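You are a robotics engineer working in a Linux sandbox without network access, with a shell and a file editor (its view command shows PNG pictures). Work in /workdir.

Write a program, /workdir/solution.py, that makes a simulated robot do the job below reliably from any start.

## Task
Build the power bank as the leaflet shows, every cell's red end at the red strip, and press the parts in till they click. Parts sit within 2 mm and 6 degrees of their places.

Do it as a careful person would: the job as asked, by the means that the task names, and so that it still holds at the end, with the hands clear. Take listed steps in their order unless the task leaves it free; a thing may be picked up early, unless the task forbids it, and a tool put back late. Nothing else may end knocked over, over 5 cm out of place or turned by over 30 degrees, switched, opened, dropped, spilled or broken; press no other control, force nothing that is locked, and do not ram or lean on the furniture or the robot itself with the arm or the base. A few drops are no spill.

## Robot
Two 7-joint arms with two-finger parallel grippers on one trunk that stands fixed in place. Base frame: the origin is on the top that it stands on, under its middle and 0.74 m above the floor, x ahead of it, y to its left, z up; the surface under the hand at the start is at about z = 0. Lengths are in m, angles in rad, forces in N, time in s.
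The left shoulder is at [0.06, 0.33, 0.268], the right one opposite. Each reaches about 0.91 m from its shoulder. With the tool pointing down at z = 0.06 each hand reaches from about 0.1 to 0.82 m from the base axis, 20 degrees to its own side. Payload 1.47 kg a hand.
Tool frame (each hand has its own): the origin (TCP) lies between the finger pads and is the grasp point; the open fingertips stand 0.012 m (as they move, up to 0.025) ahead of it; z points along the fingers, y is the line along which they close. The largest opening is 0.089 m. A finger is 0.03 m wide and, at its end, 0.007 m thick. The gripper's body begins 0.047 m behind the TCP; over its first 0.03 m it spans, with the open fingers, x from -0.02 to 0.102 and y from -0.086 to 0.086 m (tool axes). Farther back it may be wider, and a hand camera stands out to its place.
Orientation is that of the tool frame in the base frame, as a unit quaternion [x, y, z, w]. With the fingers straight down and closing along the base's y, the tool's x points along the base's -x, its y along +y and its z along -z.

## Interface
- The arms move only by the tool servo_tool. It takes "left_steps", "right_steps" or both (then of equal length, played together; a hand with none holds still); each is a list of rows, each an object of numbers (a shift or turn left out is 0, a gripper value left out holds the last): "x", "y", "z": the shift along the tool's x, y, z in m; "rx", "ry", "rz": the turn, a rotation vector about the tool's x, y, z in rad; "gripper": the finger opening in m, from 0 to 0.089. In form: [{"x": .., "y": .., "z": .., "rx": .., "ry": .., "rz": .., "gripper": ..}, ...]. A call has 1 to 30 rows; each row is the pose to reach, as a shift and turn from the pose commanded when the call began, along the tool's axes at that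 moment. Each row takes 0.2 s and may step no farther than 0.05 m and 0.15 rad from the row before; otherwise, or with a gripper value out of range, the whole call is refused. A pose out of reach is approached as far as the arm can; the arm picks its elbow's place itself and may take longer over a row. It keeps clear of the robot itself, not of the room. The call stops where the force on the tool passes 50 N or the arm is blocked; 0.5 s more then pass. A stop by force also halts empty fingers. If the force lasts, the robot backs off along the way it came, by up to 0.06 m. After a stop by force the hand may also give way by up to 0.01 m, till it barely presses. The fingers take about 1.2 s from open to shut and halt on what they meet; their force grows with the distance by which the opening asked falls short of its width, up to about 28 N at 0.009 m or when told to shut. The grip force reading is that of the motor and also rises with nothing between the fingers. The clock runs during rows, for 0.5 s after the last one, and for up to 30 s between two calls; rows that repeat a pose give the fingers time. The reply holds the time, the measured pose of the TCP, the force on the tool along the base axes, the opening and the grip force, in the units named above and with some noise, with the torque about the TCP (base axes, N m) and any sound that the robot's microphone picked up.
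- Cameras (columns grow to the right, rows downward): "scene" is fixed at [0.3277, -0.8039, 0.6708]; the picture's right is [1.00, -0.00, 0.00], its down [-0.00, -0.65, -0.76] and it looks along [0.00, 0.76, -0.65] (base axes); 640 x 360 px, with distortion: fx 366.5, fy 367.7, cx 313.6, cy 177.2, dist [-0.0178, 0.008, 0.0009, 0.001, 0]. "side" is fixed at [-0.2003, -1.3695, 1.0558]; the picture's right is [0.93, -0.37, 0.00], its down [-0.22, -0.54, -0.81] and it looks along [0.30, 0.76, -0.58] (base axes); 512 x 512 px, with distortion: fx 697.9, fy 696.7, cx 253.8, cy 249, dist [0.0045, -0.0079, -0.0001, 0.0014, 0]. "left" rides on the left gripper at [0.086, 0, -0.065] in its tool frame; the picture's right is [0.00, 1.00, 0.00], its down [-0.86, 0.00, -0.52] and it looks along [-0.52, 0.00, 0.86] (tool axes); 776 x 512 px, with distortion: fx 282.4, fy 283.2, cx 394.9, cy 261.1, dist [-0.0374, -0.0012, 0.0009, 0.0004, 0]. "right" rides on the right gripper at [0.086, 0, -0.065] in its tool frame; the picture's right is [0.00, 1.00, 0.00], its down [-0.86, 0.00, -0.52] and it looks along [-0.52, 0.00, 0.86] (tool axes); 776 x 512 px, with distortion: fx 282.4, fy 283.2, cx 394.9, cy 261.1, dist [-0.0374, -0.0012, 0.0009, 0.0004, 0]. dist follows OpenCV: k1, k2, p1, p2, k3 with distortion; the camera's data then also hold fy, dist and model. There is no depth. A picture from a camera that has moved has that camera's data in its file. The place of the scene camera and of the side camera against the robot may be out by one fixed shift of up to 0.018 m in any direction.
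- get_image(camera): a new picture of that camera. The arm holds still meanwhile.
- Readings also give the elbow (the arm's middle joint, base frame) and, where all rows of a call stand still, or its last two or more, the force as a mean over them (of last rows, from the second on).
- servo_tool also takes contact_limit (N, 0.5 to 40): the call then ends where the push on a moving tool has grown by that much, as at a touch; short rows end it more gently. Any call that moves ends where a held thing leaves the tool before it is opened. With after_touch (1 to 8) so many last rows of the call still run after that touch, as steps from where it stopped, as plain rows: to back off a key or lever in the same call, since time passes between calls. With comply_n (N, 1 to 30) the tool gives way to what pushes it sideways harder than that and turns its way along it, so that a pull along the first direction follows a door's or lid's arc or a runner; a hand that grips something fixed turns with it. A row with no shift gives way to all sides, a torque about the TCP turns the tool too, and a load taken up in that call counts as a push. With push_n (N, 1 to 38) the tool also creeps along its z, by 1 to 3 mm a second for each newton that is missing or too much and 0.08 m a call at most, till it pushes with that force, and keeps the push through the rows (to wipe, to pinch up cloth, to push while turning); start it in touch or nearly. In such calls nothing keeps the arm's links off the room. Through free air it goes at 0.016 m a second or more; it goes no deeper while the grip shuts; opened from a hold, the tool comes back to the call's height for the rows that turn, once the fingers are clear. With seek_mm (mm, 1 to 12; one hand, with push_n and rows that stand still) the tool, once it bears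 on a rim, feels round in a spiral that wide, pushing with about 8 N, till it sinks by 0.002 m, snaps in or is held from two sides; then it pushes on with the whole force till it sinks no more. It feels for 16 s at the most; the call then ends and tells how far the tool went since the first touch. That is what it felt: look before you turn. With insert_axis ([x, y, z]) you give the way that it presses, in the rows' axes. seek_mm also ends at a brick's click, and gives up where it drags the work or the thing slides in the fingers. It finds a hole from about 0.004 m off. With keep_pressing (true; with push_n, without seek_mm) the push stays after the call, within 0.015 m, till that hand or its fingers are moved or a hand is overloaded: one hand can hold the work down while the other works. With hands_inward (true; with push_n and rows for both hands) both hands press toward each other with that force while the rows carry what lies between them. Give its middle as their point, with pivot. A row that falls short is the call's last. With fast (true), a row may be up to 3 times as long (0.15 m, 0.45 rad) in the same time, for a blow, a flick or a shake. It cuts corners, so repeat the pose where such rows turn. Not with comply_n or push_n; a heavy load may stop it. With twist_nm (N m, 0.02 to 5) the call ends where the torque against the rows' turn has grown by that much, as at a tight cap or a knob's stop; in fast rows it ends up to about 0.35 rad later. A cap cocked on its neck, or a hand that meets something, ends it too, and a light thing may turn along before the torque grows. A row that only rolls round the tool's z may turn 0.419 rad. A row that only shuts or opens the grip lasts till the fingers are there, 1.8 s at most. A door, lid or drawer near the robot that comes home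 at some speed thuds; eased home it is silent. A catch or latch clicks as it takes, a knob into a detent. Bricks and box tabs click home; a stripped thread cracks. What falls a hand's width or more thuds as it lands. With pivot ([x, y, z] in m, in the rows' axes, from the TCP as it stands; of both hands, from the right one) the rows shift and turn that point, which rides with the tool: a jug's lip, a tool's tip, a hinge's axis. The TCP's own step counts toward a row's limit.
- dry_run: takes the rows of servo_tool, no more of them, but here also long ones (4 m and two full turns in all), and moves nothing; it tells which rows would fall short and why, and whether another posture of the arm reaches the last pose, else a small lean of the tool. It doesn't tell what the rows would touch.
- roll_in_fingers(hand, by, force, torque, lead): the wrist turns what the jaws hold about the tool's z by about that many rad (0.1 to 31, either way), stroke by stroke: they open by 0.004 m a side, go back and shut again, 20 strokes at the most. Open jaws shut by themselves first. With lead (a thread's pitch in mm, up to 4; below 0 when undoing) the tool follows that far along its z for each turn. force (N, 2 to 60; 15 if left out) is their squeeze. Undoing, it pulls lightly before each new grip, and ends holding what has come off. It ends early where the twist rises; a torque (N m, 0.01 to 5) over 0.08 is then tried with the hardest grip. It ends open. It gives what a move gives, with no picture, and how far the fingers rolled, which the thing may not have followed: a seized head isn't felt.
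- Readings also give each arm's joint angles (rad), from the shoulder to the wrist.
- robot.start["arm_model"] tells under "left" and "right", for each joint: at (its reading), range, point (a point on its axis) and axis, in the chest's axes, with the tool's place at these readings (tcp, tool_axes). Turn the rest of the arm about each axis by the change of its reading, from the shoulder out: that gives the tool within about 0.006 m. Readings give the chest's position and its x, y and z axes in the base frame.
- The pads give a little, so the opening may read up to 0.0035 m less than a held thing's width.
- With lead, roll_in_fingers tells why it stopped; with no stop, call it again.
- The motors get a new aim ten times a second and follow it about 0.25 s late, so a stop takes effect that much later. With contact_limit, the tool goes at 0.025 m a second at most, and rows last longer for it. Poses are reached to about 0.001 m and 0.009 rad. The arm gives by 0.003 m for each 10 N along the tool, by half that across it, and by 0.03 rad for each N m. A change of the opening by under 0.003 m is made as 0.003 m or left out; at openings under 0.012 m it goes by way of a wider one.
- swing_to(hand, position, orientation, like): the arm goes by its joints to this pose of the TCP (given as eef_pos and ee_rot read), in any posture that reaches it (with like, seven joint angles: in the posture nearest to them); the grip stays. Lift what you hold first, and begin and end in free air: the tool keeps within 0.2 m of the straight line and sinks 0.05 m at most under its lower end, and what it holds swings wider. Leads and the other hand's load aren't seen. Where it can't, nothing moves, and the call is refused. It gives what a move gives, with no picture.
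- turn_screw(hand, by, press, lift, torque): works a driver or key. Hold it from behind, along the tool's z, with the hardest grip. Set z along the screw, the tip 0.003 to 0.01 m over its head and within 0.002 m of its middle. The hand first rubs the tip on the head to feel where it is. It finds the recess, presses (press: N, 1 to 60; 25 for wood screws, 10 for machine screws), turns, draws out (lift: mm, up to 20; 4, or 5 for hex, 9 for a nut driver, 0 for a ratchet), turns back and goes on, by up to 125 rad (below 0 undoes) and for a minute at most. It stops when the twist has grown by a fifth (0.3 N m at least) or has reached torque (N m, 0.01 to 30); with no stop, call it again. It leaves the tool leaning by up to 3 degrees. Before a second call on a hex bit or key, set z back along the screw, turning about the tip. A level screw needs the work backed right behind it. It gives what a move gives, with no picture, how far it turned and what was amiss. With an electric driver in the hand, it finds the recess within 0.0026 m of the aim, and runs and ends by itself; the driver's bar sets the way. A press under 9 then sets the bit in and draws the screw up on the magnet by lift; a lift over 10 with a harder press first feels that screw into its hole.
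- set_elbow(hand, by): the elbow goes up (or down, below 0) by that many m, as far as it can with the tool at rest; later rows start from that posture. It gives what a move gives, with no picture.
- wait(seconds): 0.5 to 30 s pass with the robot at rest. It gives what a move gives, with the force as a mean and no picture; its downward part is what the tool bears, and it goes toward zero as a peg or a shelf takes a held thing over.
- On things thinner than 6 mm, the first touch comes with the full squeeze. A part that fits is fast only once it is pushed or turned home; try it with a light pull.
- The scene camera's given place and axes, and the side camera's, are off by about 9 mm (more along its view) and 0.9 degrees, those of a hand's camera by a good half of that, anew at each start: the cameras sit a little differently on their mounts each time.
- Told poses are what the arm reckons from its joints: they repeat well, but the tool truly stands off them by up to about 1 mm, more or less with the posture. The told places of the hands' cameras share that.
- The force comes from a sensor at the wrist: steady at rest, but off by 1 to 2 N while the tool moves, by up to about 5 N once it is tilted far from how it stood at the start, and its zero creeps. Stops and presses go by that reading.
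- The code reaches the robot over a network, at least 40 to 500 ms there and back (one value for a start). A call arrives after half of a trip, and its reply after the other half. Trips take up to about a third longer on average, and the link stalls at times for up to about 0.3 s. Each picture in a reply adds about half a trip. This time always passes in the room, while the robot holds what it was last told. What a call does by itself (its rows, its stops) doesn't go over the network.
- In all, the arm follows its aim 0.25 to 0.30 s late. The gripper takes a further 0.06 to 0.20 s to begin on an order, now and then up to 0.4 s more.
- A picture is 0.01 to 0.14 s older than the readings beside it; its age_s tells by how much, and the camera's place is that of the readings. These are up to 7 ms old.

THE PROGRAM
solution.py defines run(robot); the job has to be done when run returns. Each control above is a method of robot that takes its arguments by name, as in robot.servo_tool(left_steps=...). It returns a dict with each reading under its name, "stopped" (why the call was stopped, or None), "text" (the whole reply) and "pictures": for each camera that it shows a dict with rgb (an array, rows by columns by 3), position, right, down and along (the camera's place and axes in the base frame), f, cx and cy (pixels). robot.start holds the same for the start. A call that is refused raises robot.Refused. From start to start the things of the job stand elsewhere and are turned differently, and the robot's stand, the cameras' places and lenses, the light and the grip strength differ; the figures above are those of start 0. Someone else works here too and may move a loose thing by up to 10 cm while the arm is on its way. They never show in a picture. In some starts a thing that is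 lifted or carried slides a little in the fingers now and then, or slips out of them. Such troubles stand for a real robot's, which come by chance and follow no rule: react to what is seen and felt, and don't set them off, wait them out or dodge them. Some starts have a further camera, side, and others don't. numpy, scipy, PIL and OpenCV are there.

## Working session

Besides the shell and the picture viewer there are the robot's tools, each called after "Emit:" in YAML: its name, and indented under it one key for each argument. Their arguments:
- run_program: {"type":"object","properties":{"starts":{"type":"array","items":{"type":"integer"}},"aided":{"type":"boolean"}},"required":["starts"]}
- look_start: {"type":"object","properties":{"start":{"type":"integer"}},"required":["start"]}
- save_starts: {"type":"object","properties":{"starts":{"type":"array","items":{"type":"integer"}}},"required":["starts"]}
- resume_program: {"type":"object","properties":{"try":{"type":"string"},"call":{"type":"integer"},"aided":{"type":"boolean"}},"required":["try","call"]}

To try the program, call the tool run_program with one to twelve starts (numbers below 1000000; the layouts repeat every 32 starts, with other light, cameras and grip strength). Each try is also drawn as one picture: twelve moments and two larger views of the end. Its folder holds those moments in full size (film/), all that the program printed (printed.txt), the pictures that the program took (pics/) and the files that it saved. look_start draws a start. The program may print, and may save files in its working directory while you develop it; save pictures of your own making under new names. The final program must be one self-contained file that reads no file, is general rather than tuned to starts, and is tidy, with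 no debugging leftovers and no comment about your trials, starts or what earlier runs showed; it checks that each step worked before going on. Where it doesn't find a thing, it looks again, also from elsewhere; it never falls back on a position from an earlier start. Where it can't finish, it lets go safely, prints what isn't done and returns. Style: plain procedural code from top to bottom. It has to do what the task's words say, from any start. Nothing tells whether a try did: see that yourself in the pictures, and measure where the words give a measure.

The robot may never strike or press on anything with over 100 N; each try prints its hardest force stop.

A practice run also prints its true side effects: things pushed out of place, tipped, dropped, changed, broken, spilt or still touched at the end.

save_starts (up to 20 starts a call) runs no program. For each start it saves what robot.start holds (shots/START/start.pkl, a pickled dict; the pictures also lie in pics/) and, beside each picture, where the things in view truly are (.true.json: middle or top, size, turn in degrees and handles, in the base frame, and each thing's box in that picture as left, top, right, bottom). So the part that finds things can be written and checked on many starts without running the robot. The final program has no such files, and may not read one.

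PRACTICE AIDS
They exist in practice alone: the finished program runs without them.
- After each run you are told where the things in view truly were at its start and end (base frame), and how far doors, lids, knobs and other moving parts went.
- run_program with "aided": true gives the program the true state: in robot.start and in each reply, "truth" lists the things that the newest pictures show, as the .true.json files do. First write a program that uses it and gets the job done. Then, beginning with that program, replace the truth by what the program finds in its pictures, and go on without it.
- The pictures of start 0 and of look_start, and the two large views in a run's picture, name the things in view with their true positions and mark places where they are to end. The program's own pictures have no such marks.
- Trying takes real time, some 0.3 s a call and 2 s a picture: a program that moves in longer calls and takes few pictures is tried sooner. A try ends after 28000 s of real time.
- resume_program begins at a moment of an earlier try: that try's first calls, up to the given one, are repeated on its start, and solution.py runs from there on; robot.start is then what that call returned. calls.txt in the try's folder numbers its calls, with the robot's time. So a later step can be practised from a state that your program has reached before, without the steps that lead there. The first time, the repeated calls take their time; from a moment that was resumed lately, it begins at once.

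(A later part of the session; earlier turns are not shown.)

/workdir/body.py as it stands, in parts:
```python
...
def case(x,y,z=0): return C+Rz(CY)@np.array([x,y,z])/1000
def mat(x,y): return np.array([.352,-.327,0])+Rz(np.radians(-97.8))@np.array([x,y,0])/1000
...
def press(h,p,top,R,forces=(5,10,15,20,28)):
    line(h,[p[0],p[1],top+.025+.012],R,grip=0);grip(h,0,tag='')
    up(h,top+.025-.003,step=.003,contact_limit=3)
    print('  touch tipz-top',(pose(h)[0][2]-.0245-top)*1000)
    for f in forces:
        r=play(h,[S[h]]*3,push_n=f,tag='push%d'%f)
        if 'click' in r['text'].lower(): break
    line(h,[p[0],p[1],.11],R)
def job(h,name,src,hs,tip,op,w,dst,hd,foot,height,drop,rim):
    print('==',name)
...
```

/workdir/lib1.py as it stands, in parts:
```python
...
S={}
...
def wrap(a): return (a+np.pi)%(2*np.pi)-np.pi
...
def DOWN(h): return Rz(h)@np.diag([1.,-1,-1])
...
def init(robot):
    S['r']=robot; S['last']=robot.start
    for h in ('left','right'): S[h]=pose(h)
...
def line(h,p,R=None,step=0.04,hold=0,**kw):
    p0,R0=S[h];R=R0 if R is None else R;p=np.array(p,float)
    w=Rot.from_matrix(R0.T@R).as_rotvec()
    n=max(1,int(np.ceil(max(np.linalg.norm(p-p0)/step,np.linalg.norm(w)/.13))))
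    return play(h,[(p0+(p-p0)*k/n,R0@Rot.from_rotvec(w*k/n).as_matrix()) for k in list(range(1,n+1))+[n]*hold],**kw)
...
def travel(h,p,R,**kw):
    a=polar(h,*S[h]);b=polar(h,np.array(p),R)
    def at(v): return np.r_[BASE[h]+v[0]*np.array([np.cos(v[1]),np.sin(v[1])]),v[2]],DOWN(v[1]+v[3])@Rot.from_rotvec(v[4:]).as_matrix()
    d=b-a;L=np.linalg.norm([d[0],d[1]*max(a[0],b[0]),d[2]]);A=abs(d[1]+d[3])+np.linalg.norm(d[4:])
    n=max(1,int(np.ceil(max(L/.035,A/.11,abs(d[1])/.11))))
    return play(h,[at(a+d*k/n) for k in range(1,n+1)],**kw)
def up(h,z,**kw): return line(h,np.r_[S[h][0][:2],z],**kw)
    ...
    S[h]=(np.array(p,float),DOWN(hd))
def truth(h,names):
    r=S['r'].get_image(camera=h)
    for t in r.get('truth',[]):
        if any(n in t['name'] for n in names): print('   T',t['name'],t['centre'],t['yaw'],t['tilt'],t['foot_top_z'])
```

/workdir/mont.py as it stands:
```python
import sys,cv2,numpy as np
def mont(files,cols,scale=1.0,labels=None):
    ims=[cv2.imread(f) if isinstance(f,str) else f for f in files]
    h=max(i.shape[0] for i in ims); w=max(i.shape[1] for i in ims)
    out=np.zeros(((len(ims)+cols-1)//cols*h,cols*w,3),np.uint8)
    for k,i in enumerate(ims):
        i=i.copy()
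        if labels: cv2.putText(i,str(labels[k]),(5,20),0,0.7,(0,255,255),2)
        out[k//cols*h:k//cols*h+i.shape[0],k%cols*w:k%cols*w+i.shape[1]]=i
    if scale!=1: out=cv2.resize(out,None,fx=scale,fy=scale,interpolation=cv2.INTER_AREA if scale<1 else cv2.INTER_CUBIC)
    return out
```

```bash
cd /workdir && cat runs/010_start7/printed.txt | cut -c1-260
```

```text
== red c
  exact [ 0.3  0.  -0.3] [0.2 0.2 0.3]
down l at [475.9 271.2  39.9] err [-0.   0.1  0. ] [ 2.8  2.8 -0. ] F [ 0.  -0.2 -0.3] op 0.016 0.1  
grip l at [476.  271.2  40. ] err [0.1 0.1 0.1] [4.2 1.4 2.8] F [ 0.7  0.1 -0.2] op 0.004 26.5  
  exact [-0.2  0.3 -0.7] [ 0.4 -0.9 -0.1]
   T red contact strip [0.356, -0.003, 0.041] -90.0 1 [0.032, 0.05]
insert l at [355.7  -2.7  62.1] err [ 0.1 -0.1  6.7] [-2.8  0.   1. ] F [-0.2 -0.3 -0.1] op 0.004 25.7 STOP 
  above seat 11.200000000000001
   T red contact strip [0.355, -0.002, 0.024] -90.0 0 [0.015, 0.032]
 l at [356.1  -2.4  56.2] err [ 0.7 -0.2  2.2] [0. 0. 1.] F [0.  0.  0.5] op 0.0 22.5 STOP 
  touch tipz-top -0.30000000000000165
push5 l at [356.   -2.6  55.9] err [ 0.6 -0.4 -0.3] [-1.4 -1.4  1. ] F [0.  1.6 5.6] op 0.0 22.0  
push10 l at [356.1  -2.5  55.8] err [ 0.7 -0.3 -0.1] [-1.4 -1.4  1. ] F [-1.5  1.8  9.8] op 0.0 22.2  
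push15 l at [356.2  -2.5  55.7] err [ 0.8 -0.3 -0.1] [-1.4 -1.4  1. ] F [-3.9  4.5 16.8] op 0.0 22.1  
push20 l at [356.1  -2.6  55.8] err [ 0.7 -0.4  0.1] [-1.4 -1.4  1. ] F [-5.5  6.3 21.5] op 0.0 22.4  
push28 l at [356.2  -2.6  55.7] err [ 0.8 -0.4 -0.1] [-1.4 -1.4  1. ] F [-7.9  8.8 28.4] op 0.0 22.5  
 l at [355.   -1.5  96.9] err [ -0.4   0.7 -13.1] [-1.4 -1.4  1. ] F [ 0.2 -0.1  0. ] op 0.0 22.5  
   T red contact strip [0.355, -0.002, 0.024] -90.0 0 [0.015, 0.032]
== white c
  exact [ 0.3 -0.7  0.2] [ 0.2 -0.5 -0.2]
down l at [436.6 271.1  39.7] err [ 0.7 -0.1 -0.2] [ 0.  0. -0.] F [ 0.1  0.1 -0.3] op 0.016 0.0  
grip l at [436.5 271.1  39.7] err [ 0.6 -0.1  0. ] [0.  0.  2.8] F [-0.4  0.2 -0.1] op 0.004 26.0  
  exact [-0.3 -0.3  0. ] [-0.   0.9 -0.2]
   T white contact strip [0.285, -0.002, 0.042] -90.0 1 [0.033, 0.05]
insert l at [285.2  -1.7  55.3] err [ 0.1  0.1 -0.1] [0. 0. 1.] F [ 0.1  0.  -0.4] op 0.004 25.8  
  above seat 4.400000000000001
   T white contact strip [0.285, -0.002, 0.024] -90.0 0 [0.015, 0.032]
 l at [285.   -2.3  56.5] err [-0.2 -0.2  2.5] [0. 0. 1.] F [0.4 0.1 0.7] op 0.0 21.3 STOP 
  touch tipz-top 0.0
push5 l at [285.3  -2.6  56.3] err [ 0.1 -0.5 -0.2] [0. 0. 1.] F [-0.9  2.1  6.6] op 0.0 21.7  
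push10 l at [285.2  -2.7  56. ] err [-0.  -0.6 -0.3] [0. 0. 1.] F [-2.8  3.9 11.7] op 0.0 22.2  
push15 l at [285.2  -2.7  55.9] err [-0.  -0.6 -0.1] [-1.4 -1.4  1. ] F [-4.1  4.8 16.2] op 0.0 21.7  
push20 l at [285.3  -2.7  55.7] err [ 0.1 -0.6 -0.2] [0. 0. 1.] F [-5.3  6.7 21.1] op 0.0 22.3  
push28 l at [285.3  -2.7  55.8] err [ 0.1 -0.6  0.1] [0. 0. 1.] F [-7.7 10.1 28.9] op 0.0 21.6  
 l at [284.4  -2.   97.5] err [ -0.6   0.2 -12.5] [-1.4 -1.4  1. ] F [0.2 0.4 0.2] op 0.0 23.0  
   T white contact strip [0.285, -0.002, 0.024] -90.0 0 [0.015, 0.032]
== board
  exact [-0.3  0.   0.4] [-0.1  0.   0.3]
down r at [ 303.  -219.1   42. ] err [0.1 0.2 0.2] [-0.2 -2.8  1.7] F [-0.1 -0.3  0.5] op 0.054 0.0  
grip r at [ 303.1 -219.1   42.1] err [0.2 0.2 0.1] [-0.2 -2.8  1.7] F [-0.3  0.5  1. ] op 0.0392 28.2  
  exact [-0.  -0.1  0.3] [0.1 0.3 0.2]
   T blue socket board [0.32, -0.106, 0.028] -90.0 0 [0.023, 0.034]
insert r at [ 320.4 -106.9   44.5] err [ 0.3 -0.3 -0.3] [ 5.7 -0.   1. ] F [-0.9 -0.2  1.3] op 0.0392 27.9  
  above seat 1.7099999999999962
   T blue socket board [0.32, -0.106, 0.042] -90.0 6 [0.035, 0.049]
 r at [ 320.8 -106.1   55.8] err [0.7 0.6 7.8] [ 2.8 -0.   1. ] F [ 0.2 -0.2  1.2] op 0.0 21.7 STOP 
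  touch tipz-top 5.3000000000000025
push5 r at [ 321.1 -106.4   55.7] err [ 1.   0.3 -0.1] [ 4.2 -1.4  1. ] F [-1.2  0.8  5.2] op 0.0 22.1  
push10 r at [ 320.9 -107.    49.4] err [ 0.8 -0.3 -6.3] [ 1.4 -1.4  2.5] F [-0.9 -0.3  4.7] op 0.0 22.1  
push15 r at [ 321.1 -106.5   48.8] err [ 1.   0.2 -0.6] [ 1.4 -1.4  2.5] F [-2.8 -3.7 15.7] op 0.0 22.4  
push20 r at [ 321.2 -106.7   48.3] err [ 1.1 -0.  -0.5] [ 1.4 -1.4  2.5] F [-4.3 -5.4 19.7] op 0.0 22.2  heard: snap
push28 r at [ 321.2 -106.7   48.2] err [ 1.1 -0.  -0.1] [ 1.4 -1.4  2.5] F [-7.7 -7.9 28.6] op 0.0 21.7  
 r at [ 320.  -106.8   99.5] err [ -0.1  -0.1 -10.5] [ 1.4 -1.4  1. ] F [0.  0.4 0.5] op 0.0 21.7  
   T blue socket board [0.32, -0.106, 0.021] -90.0 0 [0.015, 0.026]
== display
  exact [-0.4  0.3  0.5] [0.9 0.2 0.7]
down r at [ 295.7 -276.    39.6] err [ 0.2 -0.1  0.5] [ 0.   0.  -1.1] F [ 0.2 -0.2  0.4] op 0.038 0.1  
grip r at [ 295.7 -276.    39.5] err [ 0.2 -0.1 -0.1] [ 0.   0.  -1.1] F [0.3 0.1 0.4] op 0.0281 27.8  
  exact [ 0.2 -0.4 -0. ] [ 0.1 -0.5  0.1]
   T charge display [0.32, -0.105, 0.033] -90.0 0 [0.029, 0.037]
insert r at [ 320.1 -106.7   55. ] err [ 0.  -0.   1.9] [ 1.4  4.2 -4.6] F [-0.2 -0.1  1. ] op 0.0281 27.8 STOP 
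  above seat 2.8600000000000083
   T charge display [0.32, -0.104, 0.029] -90.0 0 [0.025, 0.033]
 r at [ 320.8 -106.2   57.7] err [0.7 0.5 4.7] [ 1.4  4.2 -4.6] F [0.3 0.2 1.4] op 0.0 22.0 STOP 
  touch tipz-top 2.2000000000000006
push5 r at [ 321.  -106.2   57.6] err [ 0.9  0.5 -0.1] [ 2.8  2.8 -1.8] F [-1.5  0.8  5.2] op 0.0 21.6  
push10 r at [ 321.  -106.1   57.4] err [ 0.9  0.6 -0.2] [ 4.2  1.4 -4.6] F [-1.7 -0.5  9.7] op 0.0 21.9  
push15 r at [ 321.  -106.    57.3] err [ 0.9  0.7 -0.1] [ 2.8  2.8 -1.8] F [-5.6 -2.  16.4] op 0.0 22.3  
push20 r at [ 320.6 -105.9   56.2] err [ 0.5  0.8 -1.1] [ 1.4  4.2 -1.8] F [-6.3 -2.7 19.1] op 0.0 21.3  heard: snap
push28 r at [ 320.6 -105.8   56.1] err [ 0.5  0.9 -0.1] [ 1.4  4.2 -1.8] F [-10.   -5.6  30.2] op 0.0 22.2  
 r at [ 319.8 -106.9   98.8] err [ -0.3  -0.2 -11.2] [ 1.4  4.2 -4.6] F [-0.1 -0.1  0.8] op 0.0 22.5  
   T charge display [0.32, -0.104, 0.028] -90.0 0 [0.024, 0.032]
== plate
  exact [ 1.6 -0.3  0.4] [-0.3  0.2  0.9]
down r at [ 281.9 -428.4   41.7] err [ 1.  -0.2  0.9] [-2.4 -5.8  4.1] F [0.  0.4 0.7] op 0.016 0.1  
grip r at [ 281.9 -428.3   41.7] err [ 1.  -0.1  0. ] [-2.4 -5.8  4.1] F [0.  0.3 0.7] op 0.0032 24.9  
  exact [-0.3  0.4 -0.3] [-0.3 -0.6 -0.4]
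   T orange port plate [0.319, -0.126, 0.041] -90.0 1 [0.032, 0.051]
insert r at [ 320.1 -125.7   56.6] err [-0.   0.3 -0.2] [ 2. -4.  1.] F [0.  0.2 0.3] op 0.0029 25.3  
  above seat 4.799999999999999
   T orange port plate [0.32, -0.125, 0.025] -90.0 0 [0.015, 0.034]
 r at [ 319.8 -125.5   58.5] err [-0.4  0.2  2.5] [ 2. -4.  1.] F [-0.3  0.6  0.9] op 0.0 21.6 STOP 
  touch tipz-top 0.0
push5 r at [ 320.1 -125.1   58.3] err [-0.1  0.6 -0.2] [ 2. -4.  1.] F [-1.3  0.3  5. ] op 0.0 22.2  
push10 r at [ 320.1 -125.2   57.8] err [-0.1  0.5 -0.5] [ 4. -4.  3.] F [-3.2  0.  10.3] op 0.0 22.5  
push15 r at [ 320.1 -125.1   57.7] err [-0.1  0.6 -0.1] [ 2. -2.  3.] F [-5.3 -1.5 15.1] op 0.0 21.6  
push20 r at [ 320.2 -125.1   57.6] err [-0.   0.6 -0.1] [ 2. -2.  3.] F [-7.5 -2.9 20.1] op 0.0 22.0  
push28 r at [ 320.2 -125.    57.4] err [-0.   0.7 -0.2] [0. 0. 3.] F [-10.7  -5.8  29.2] op 0.0 22.2  
 r at [ 319.5 -125.8  100. ] err [ -0.6  -0.1 -10. ] [ 4. -6. -1.] F [-0.2  0.6  0.2] op 0.0 22.1  
   T orange port plate [0.32, -0.125, 0.025] -90.0 0 [0.015, 0.034]
== lens
  exact [0.2 0.1 0.6] [ 0.8 -0.   1.3]
down r at [ 289.2 -323.7   42.5] err [ 0.5 -0.3  0.6] [-5.3  6.   7.3] F [0.1 0.2 0.3] op 0.016 0.0  
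grip r at [ 289.1 -323.7   42.5] err [ 0.4 -0.3  0. ] [-5.3  6.   7.3] F [0.1 0.1 0.5] op 0.004 25.9  
  exact [-0.4 -0.2 -1. ] [-0.7 -0.  -0.6]
   T white torch lens [0.282, -0.106, 0.042] -90.0 2 [0.032, 0.051]
insert r at [ 282.4 -106.6   55. ] err [-0.2 -0.  -0.9] [-9.9  1.4  6.7] F [0.1 0.1 0.3] op 0.004 26.0  
  above seat 2.099999999999998
   T white torch lens [0.282, -0.106, 0.025] -90.0 0 [0.015, 0.034]
 r at [ 282.6 -106.4   58.3] err [-0.   0.4  2.3] [-5.7  2.8  6.7] F [-0.2  0.2  1.1] op 0.0 21.7 STOP 
  touch tipz-top -0.20000000000000573
push5 r at [ 283.  -106.7   58.1] err [ 0.4  0.1 -0.2] [-2.8  0.   6.7] F [-0.7  0.8  4.9] op 0.0 21.9  
push10 r at [ 283.1 -106.3   57.9] err [ 0.5  0.5 -0.2] [-2.8  0.   6.7] F [-0.9 -2.1 10.7] op 0.0 21.7  
push15 r at [ 283.2 -106.    57.9] err [0.6 0.8 0. ] [-4.2 -1.4  6.7] F [-2.5 -2.3 15.3] op 0.0 22.2  
push20 r at [ 283.3 -106.    57.8] err [ 0.7  0.8 -0.1] [-2.8  0.   6.7] F [-3.5 -3.4 18.5] op 0.0 22.0  
push28 r at [ 283.4 -105.9   57.6] err [ 0.8  0.9 -0.2] [-2.8  0.   6.7] F [-7.  -7.5 29.9] op 0.0 21.6  
 r at [ 282.2 -106.3   99.2] err [ -0.4   0.4 -10.8] [-5.7  0.   6.7] F [-0.3  0.7 -0.1] op 0.0 22.9  
   T white torch lens [0.282, -0.106, 0.025] -90.0 0 [0.015, 0.034]
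== key
  exact [-0.  -0.2  0.3] [-0.6  0.1 -0.1]
down r at [ 281.1 -375.    41.8] err [-0.3 -0.2 -0.1] [-1.3  1.5 -1.1] F [-0.3  0.2  0.4] op 0.016 0.1  
grip r at [ 281.2 -375.    41.9] err [-0.2 -0.2  0.1] [-2.8  0.2 -1.1] F [-0.2  0.1  0.4] op 0.004 25.9  
  exact [0.5 0.6 0.2] [ 0.3 -0.5 -0.2]
   T purple key panel [0.358, -0.107, 0.042] -90.0 0 [0.033, 0.052]
insert r at [ 358.3 -107.2   56.6] err [ 0.8 -0.1  0.7] [ 1.4  1.4 -6. ] F [-0.4  0.1  0.8] op 0.004 25.5  
  above seat 3.699999999999995
   T purple key panel [0.358, -0.106, 0.025] -90.0 0 [0.015, 0.034]
 r at [ 358.  -106.4   58.2] err [0.3 0.2 2.2] [ 1.4  1.4 -1.8] F [-0.4  0.   1. ] op 0.0 22.1 STOP 
  touch tipz-top -0.30000000000000165
push5 r at [ 358.1 -106.2   57.9] err [ 0.4  0.4 -0.3] [ 1.4  1.4 -1.8] F [-2.1 -1.3  5.6] op 0.0 22.4  
push10 r at [ 358.1 -106.1   57.7] err [ 0.4  0.5 -0.2] [ 1.4  1.4 -1.8] F [-4.  -2.4 10.1] op 0.0 22.3  
push15 r at [ 358.1 -105.9   57.7] err [0.4 0.7 0. ] [ 1.4  1.4 -1.8] F [-5.8 -3.9 15.2] op 0.0 22.6  
push20 r at [ 358.1 -105.9   57.6] err [ 0.4  0.7 -0.1] [ 1.4  1.4 -1.8] F [-7.6 -3.3 19.8] op 0.0 21.8  
push28 r at [ 358.2 -105.8   57.5] err [ 0.5  0.8 -0.1] [ 1.4  1.4 -1.8] F [-11.4  -6.2  30.2] op 0.0 22.3  
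 r at [ 356.9 -106.9   98.5] err [ -0.7  -0.2 -11.5] [ 2.8 -0.  -1.8] F [0.1 0.3 0.2] op 0.0 22.9  
   T purple key panel [0.358, -0.106, 0.025] -90.0 0 [0.015, 0.034]
```

```bash
cd /workdir && ls runs/010_start7/pics/*right.png | tr '\n' ' ' && python -c "
from vis import *
import glob
F=sorted(glob.glob('runs/010_start7/pics/*right.png'))[1:13]
cv2.imwrite('v/m1.png',mont(F,3,0.85,labels=[f[-13:-10] for f in F]))
"
```

```text
runs/010_start7/pics/000_right.png runs/010_start7/pics/079_right.png runs/010_start7/pics/084_right.png runs/010_start7/pics/088_right.png runs/010_start7/pics/100_right.png runs/010_start7/pics/110_right.png runs/010_start7/pics/114_right.png runs/010_start7/pics/119_right.png runs/010_start7/pics/130_right.png runs/010_start7/pics/140_right.png runs/010_start7/pics/144_right.png runs/010_start7/pics/149_right.png runs/010_start7/pics/160_right.png runs/010_start7/pics/169_right.png runs/010_start7/pics/174_right.png runs/010_start7/pics/178_right.png runs/010_start7/pics/189_right.png runs/010_start7/pics/198_right.png runs/010_start7/pics/203_right.png runs/010_start7/pics/207_right.png runs/010_start7/pics/218_right.png 
```

View /workdir/v/m1.png

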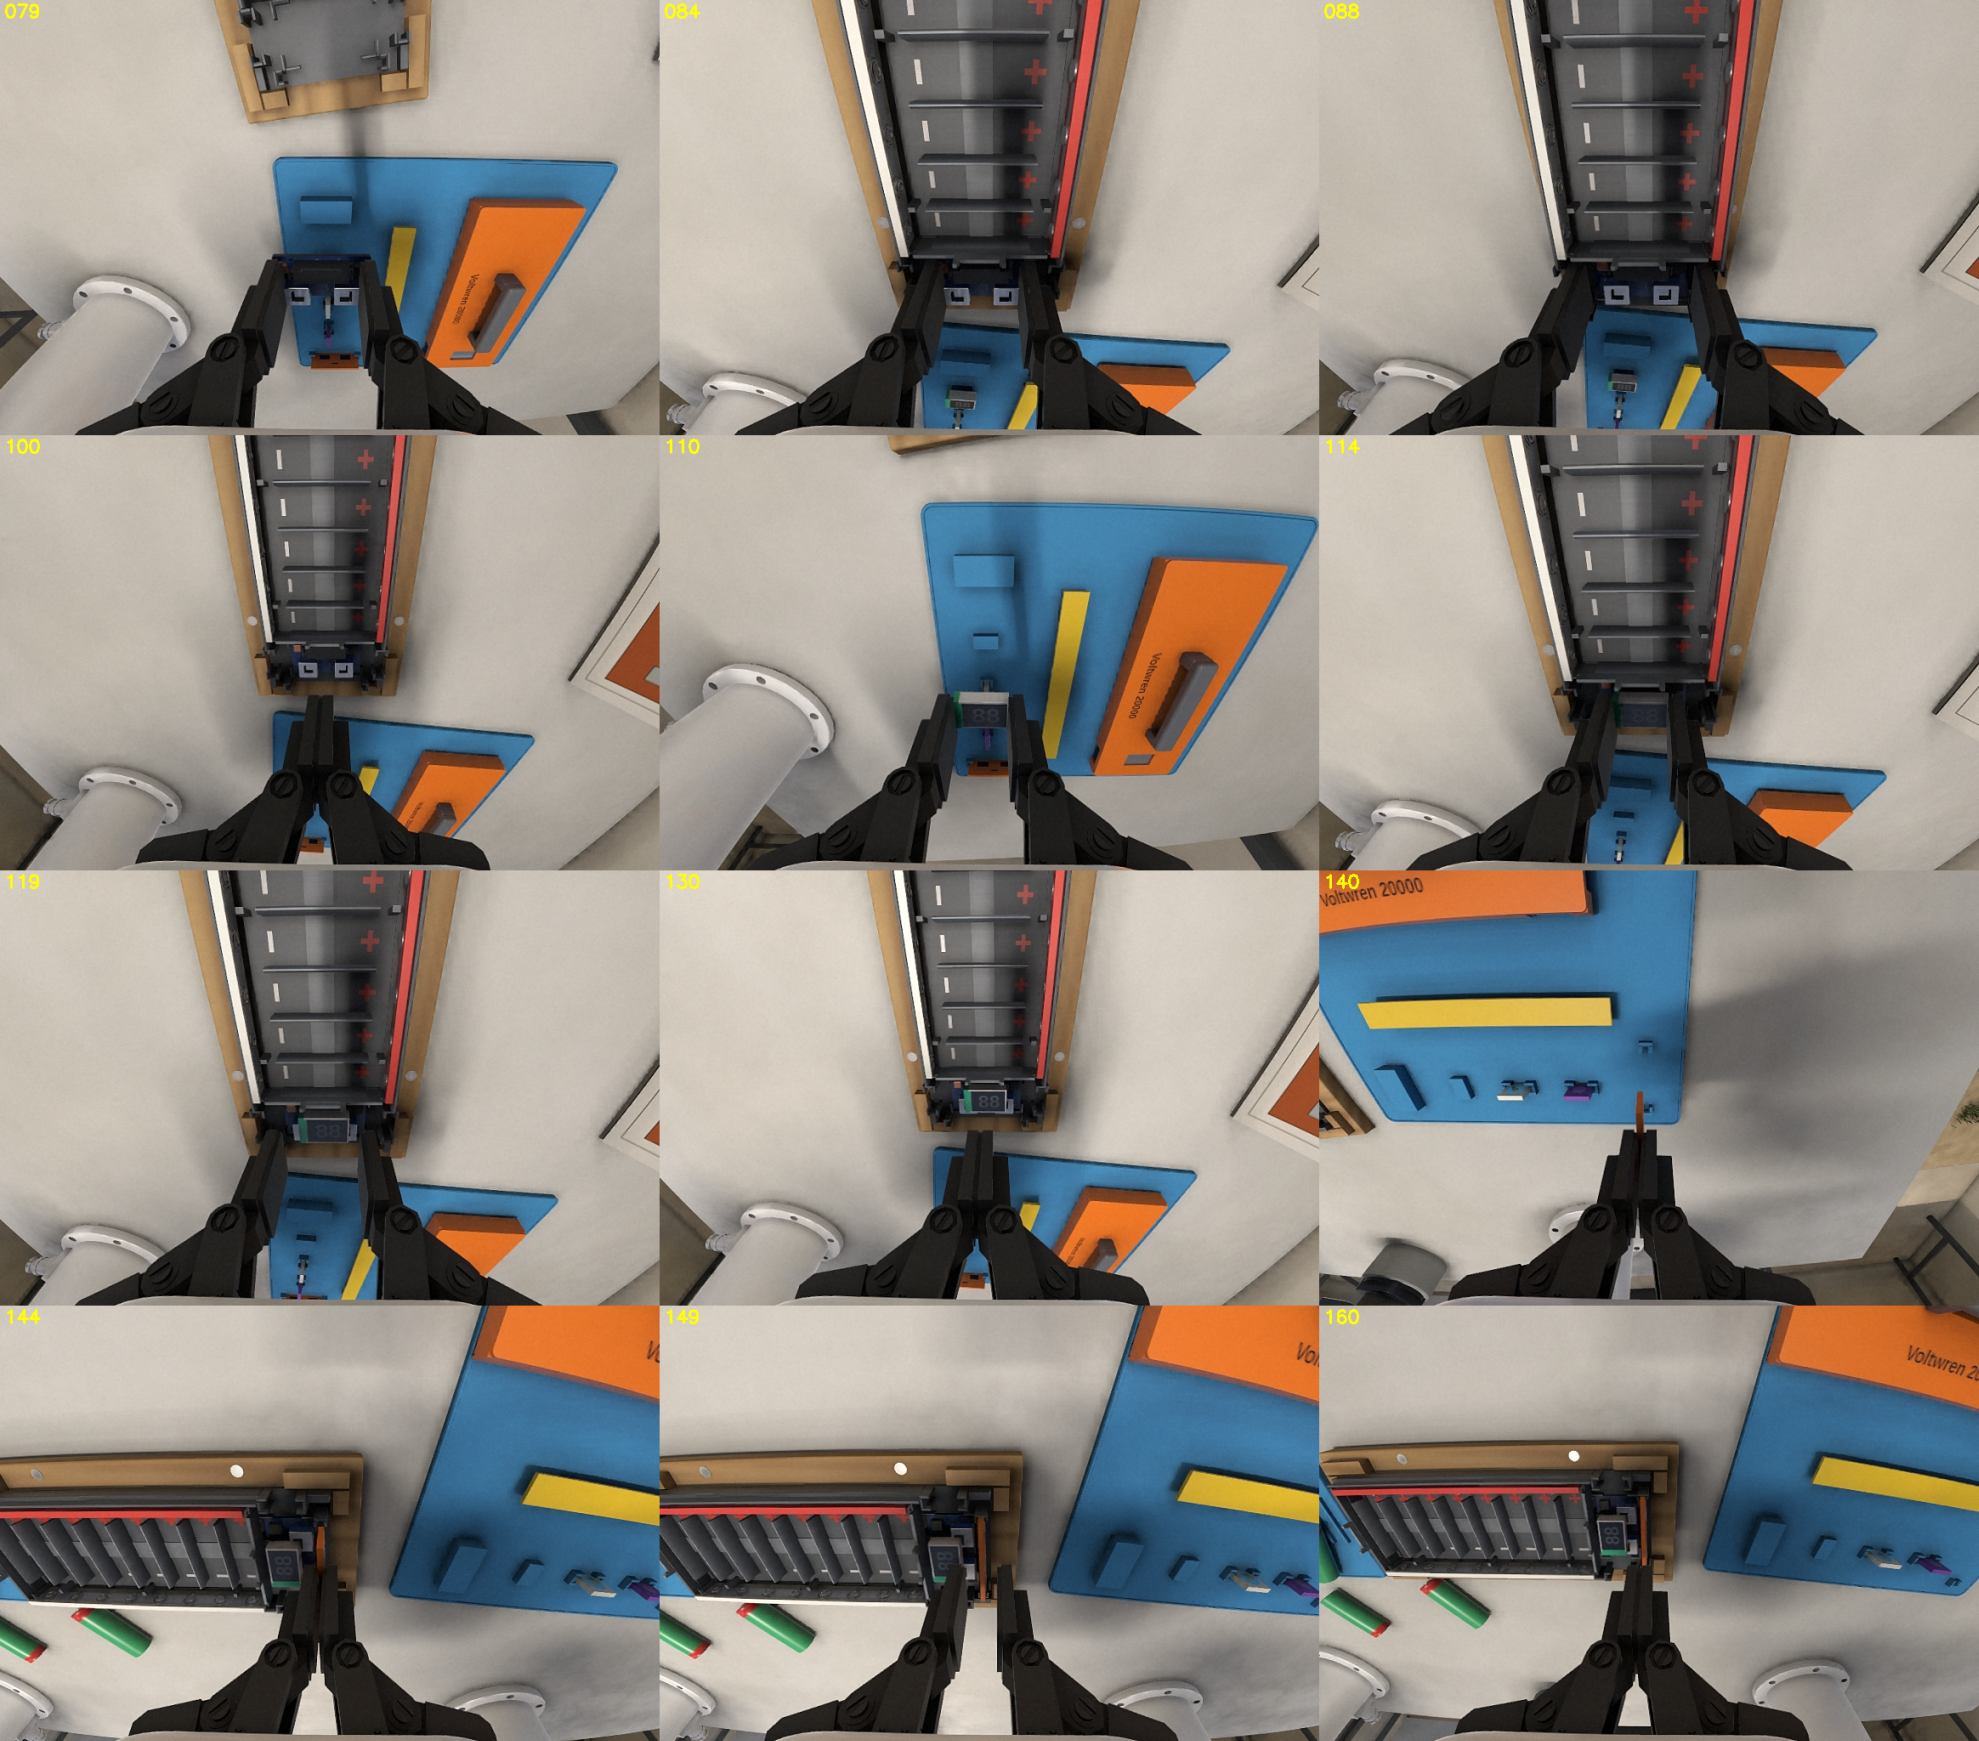

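```bash
cd /workdir && python - <<'E'
s=open('body.py').read()
s=s[:s.index('def run')].replace("if 'click' in r['text'].lower(): break","if 'heard' in r['text'].lower(): break").replace("    line(h,[p[0],p[1],.11],R)\n","    S[h]=(S[h][0]-[0,0,.00036*f],R)\n    line(h,[p[0],p[1],.11],R)\n")
s=s.replace("            if any(n in","            if any(n in")
s+='''
def truth(h,names):
    r=S['r'].get_image(camera=h)
    print('   T',[(t['centre'],t['yaw'],t['tilt']) for t in r.get('truth',[]) if any(n in t['name'] for n in names) and abs(t['centre'][0]-.32)<.04 and abs(t['centre'][1]+.02)<.12][-8:])
def run(robot):
    init(robot)
    travel('right',[.25,-.5,.2],DOWN(-.5))
    h='left';up(h,.12)
    cells=[([0.397, 0.253, 0.013],-172,1),([0.334, 0.295, 0.016],-109,1),([0.318, 0.253, 0.014],90,1),([0.292, 0.173, 0.015],-116,1),([0.203, 0.197, 0.009],123,1),([0.228, 0.065, 0.009],-59,1),([0.222, 0.299, 0.011],-98,1),([0.212, 0.328, 0.009],63,-1)]
    for i,(c,yaw,s) in enumerate(cells):
        red=np.radians(yaw+90*s);az=np.arctan2(c[1]-.33,c[0]-.06)
        flip=abs(wrap(red-az))>1.9
        job(h,'cell',c,red+np.pi*flip,c[2]-.002,.028,.0184,case(-92.9+21.4*i,0),CY+np.pi/2+np.pi*flip,c[2]-.0092,.0184,.0158 if i in(0,7) else .012,.018)
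    travel('left',[.3,.45,.2],DOWN(0))
    M=np.radians(-97.8)
    h='right'
    up(h,.12)
    job(h,'bar',mat(0,0),M+np.pi,.013,.028,.018,case(-18,0,19),CY+np.pi,.014,.003,.002,.005)
    job(h,'cover',[.4453,-.3397],np.radians(-97.9+180),.030,.032,.015,case(0,0,7),CY+np.pi,.007,.037,.002,.018)
'''
open('body.py','w').write(s)
E
cat lib1.py body.py > solution.py
```

```text
(no output)
```

Emit:
resume_program:
  try: "runs/010_start7"
  call: 186
  aided: true

```text
start 7: the program ran to its end; ended at 568 s after 251 calls; force stops 0; side effects: none; picture: runs/011_start7/film.png
truly, at the start (base frame, m): red contact strip middle [0.476, 0.271, 0.013], turned -90.0 degrees; white contact strip middle [0.436, 0.271, 0.013], turned -90.0 degrees; orange port plate middle [0.281, -0.428, 0.014], turned -98.0 degrees; white torch lens middle [0.288, -0.323, 0.014], turned -98.0 degrees; purple key panel middle [0.281, -0.374, 0.014], turned -98.0 degrees; green round cell middle [0.212, 0.328, 0.009], turned 63.0 degrees; green round cell middle [0.222, 0.299, 0.011], turned -98.0 degrees; green round cell middle [0.334, 0.295, 0.016], turned -109.0 degrees; green round cell middle [0.397, 0.253, 0.013], turned -172.0 degrees; green round cell middle [0.318, 0.253, 0.014], turned 90.0 degrees; green round cell middle [0.292, 0.173, 0.015], turned -116.0 degrees; green round cell middle [0.203, 0.197, 0.009], turned 123.0 degrees; green round cell middle [0.228, 0.065, 0.009], turned -59.0 degrees; blue socket board middle [0.303, -0.219, 0.02], turned -98.0 degrees; charge display middle [0.295, -0.273, 0.014], turned -98.0 degrees; yellow cell bar middle [0.352, -0.327, 0.016], turned -98.0 degrees
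truly, at the end (base frame, m): red contact strip middle [0.355, -0.001, 0.024], turned -90.0 degrees; white contact strip middle [0.285, -0.001, 0.024], turned -90.0 degrees; orange port plate middle [0.32, -0.125, 0.025], turned -90.0 degrees; white torch lens middle [0.282, -0.106, 0.024], turned -90.0 degrees; purple key panel middle [0.358, -0.106, 0.024], turned -90.0 degrees; green round cell middle [0.212, 0.328, 0.009], turned 63.0 degrees; green round cell middle [0.222, 0.299, 0.011], turned -98.0 degrees; green round cell middle [0.32, 0.052, 0.024], turned -90.0 degrees; green round cell middle [0.32, 0.073, 0.024], turned -90.0 degrees; green round cell middle [0.32, 0.03, 0.024], turned -90.0 degrees; green round cell middle [0.32, 0.009, 0.024], turned -90.0 degrees; green round cell middle [0.32, -0.012, 0.024], turned -90.0 degrees; green round cell middle [0.32, -0.034, 0.024], turned -90.0 degrees; blue socket board middle [0.32, -0.106, 0.021], turned -90.0 degrees; charge display middle [0.32, -0.104, 0.028], turned -90.0 degrees; yellow cell bar middle [0.32, -0.001, 0.035], turned -90.0 degrees
0.0, 12), ([0.32, 0.073, 0.024], -90.0, 0), ([0.32, 0.03, 0.024], -90.0, 1), ([0.32, 0.009, 0.024], -90.0, 34), ([0.32, -0.013, 0.024], -90.0, 11), ([0.32, -0.034, 0.024], -90.0, 11)]
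== bar
  exact [-0.2 -0.4 -0.3] [-0.2 -0.5 -0.6]
down r at [ 351.8 -327.3   37.6] err [-0.2 -0.3 -0.7] [-3.8  7.3 -1.1] F [-0.6 -0.2 -0.3] op 0.0281 0.1  
grip r at [ 351.7 -327.3   37.6] err [-0.3 -0.3  0. ] [-3.8  7.3 -1.1] F [-0.5 -0.2 -0.3] op 0.018 27.7  
  exact [ 0.4  0.3 -0.8] [0.3 0.  0.1]
   T [([0.32, -0.002, 0.044], -90.0, 1)]
insert r at [320.7  -2.9  60.8] err [ 0.6 -0.1  0.5] [-1.4  7.1 -1.8] F [ 0.2 -0.4 -0.1] op 0.018 28.2  
  above seat 2.499999999999995
   T [([0.32, -0.001, 0.036], -90.0, 0)]
 r at [320.8  -2.4  61.8] err [0.5 0.4 2.8] [-1.4  9.9 -1.8] F [-0.2  0.   0.7] op 0.0 22.3 STOP 
  touch tipz-top 0.2999999999999947
push5 r at [320.9  -2.3  61.5] err [ 0.6  0.5 -0.3] [-1.4  7.1 -1.8] F [-1.8 -2.4  6.6] op 0.0 22.0  
push10 r at [320.9  -2.1  61.3] err [ 0.6  0.7 -0.2] [ 0.   5.7 -1.8] F [-1.6 -2.4 10.1] op 0.0 22.4  
push15 r at [321.3  -2.1  61. ] err [ 1.   0.7 -0.3] [ 0.   5.7 -1.8] F [-3.8 -5.  16.8] op 0.0 21.4  
push20 r at [320.9  -2.2  60.4] err [ 0.6  0.6 -0.6] [-1.4  7.1 -1.8] F [-5.3 -8.  20. ] op 0.0 22.3  heard: snap
   T [([0.32, -0.001, 0.035], -90.0, 0)]
== cover
  exact [-0.6  0.4 -0.8] [-0.3 -0.4 -0.2]
down r at [ 445.  -339.8   55. ] err [-0.5  0.2 -0.3] [-5.3  6.   0.6] F [-0.6 -0.1  0. ] op 0.032 0.0  
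grip r at [ 445.1 -339.8   55.1] err [-0.4  0.2  0.1] [-5.3  6.   0.6] F [-0.2 -0.1 -0.1] op 0.016 28.1  
  exact [ 1.   0.2 -0.4] [-0.3  0.   0.3]
   T []
insert r at [320.6 -20.3  81.9] err [0.9 0.5 9.6] [-4.2  7.1 -1.8] F [-0.3  0.2  0.6] op 0.016 28.2 STOP 
  above seat 11.6
   T []
 r at [320.7 -20.3  90.9] err [0.5 0.4 9.9] [-7.1  7.1 -1.8] F [-0.5 -0.4  0.5] op 0.0 20.3 STOP 
  touch tipz-top 7.39999999999999
push5 r at [320.9 -20.1  90.7] err [ 0.7  0.6 -0.2] [-5.7  5.7 -1.8] F [-1.3  0.   5.7] op 0.0 22.1  
push10 r at [320.9 -20.   90.5] err [ 0.7  0.7 -0.2] [-8.5  5.7 -1.8] F [-3.3 -1.9 10.2] op 0.0 22.2  
push15 r at [320.9 -19.9  90.4] err [ 0.7  0.8 -0.1] [-9.9  4.2 -1.8] F [-4.7 -3.5 15.6] op 0.0 22.5  
push20 r at [320.9 -19.8  90.2] err [ 0.7  0.9 -0.2] [-11.3   5.7  -4.6] F [-6.3 -5.1 20.1] op 0.0 22.3  
push28 r at [320.9 -19.5  90. ] err [ 0.7  1.2 -0.2] [-17.    5.7  -4.6] F [-9.7 -7.9 29.5] op 0.0 21.9  
 r at [320.4 -20.6 106.8] err [ 0.2  0.1 -3.2] [-4.2  7.1 -1.8] F [-0.1 -0.1 -0.9] op 0.0 20.3  
   T []
```

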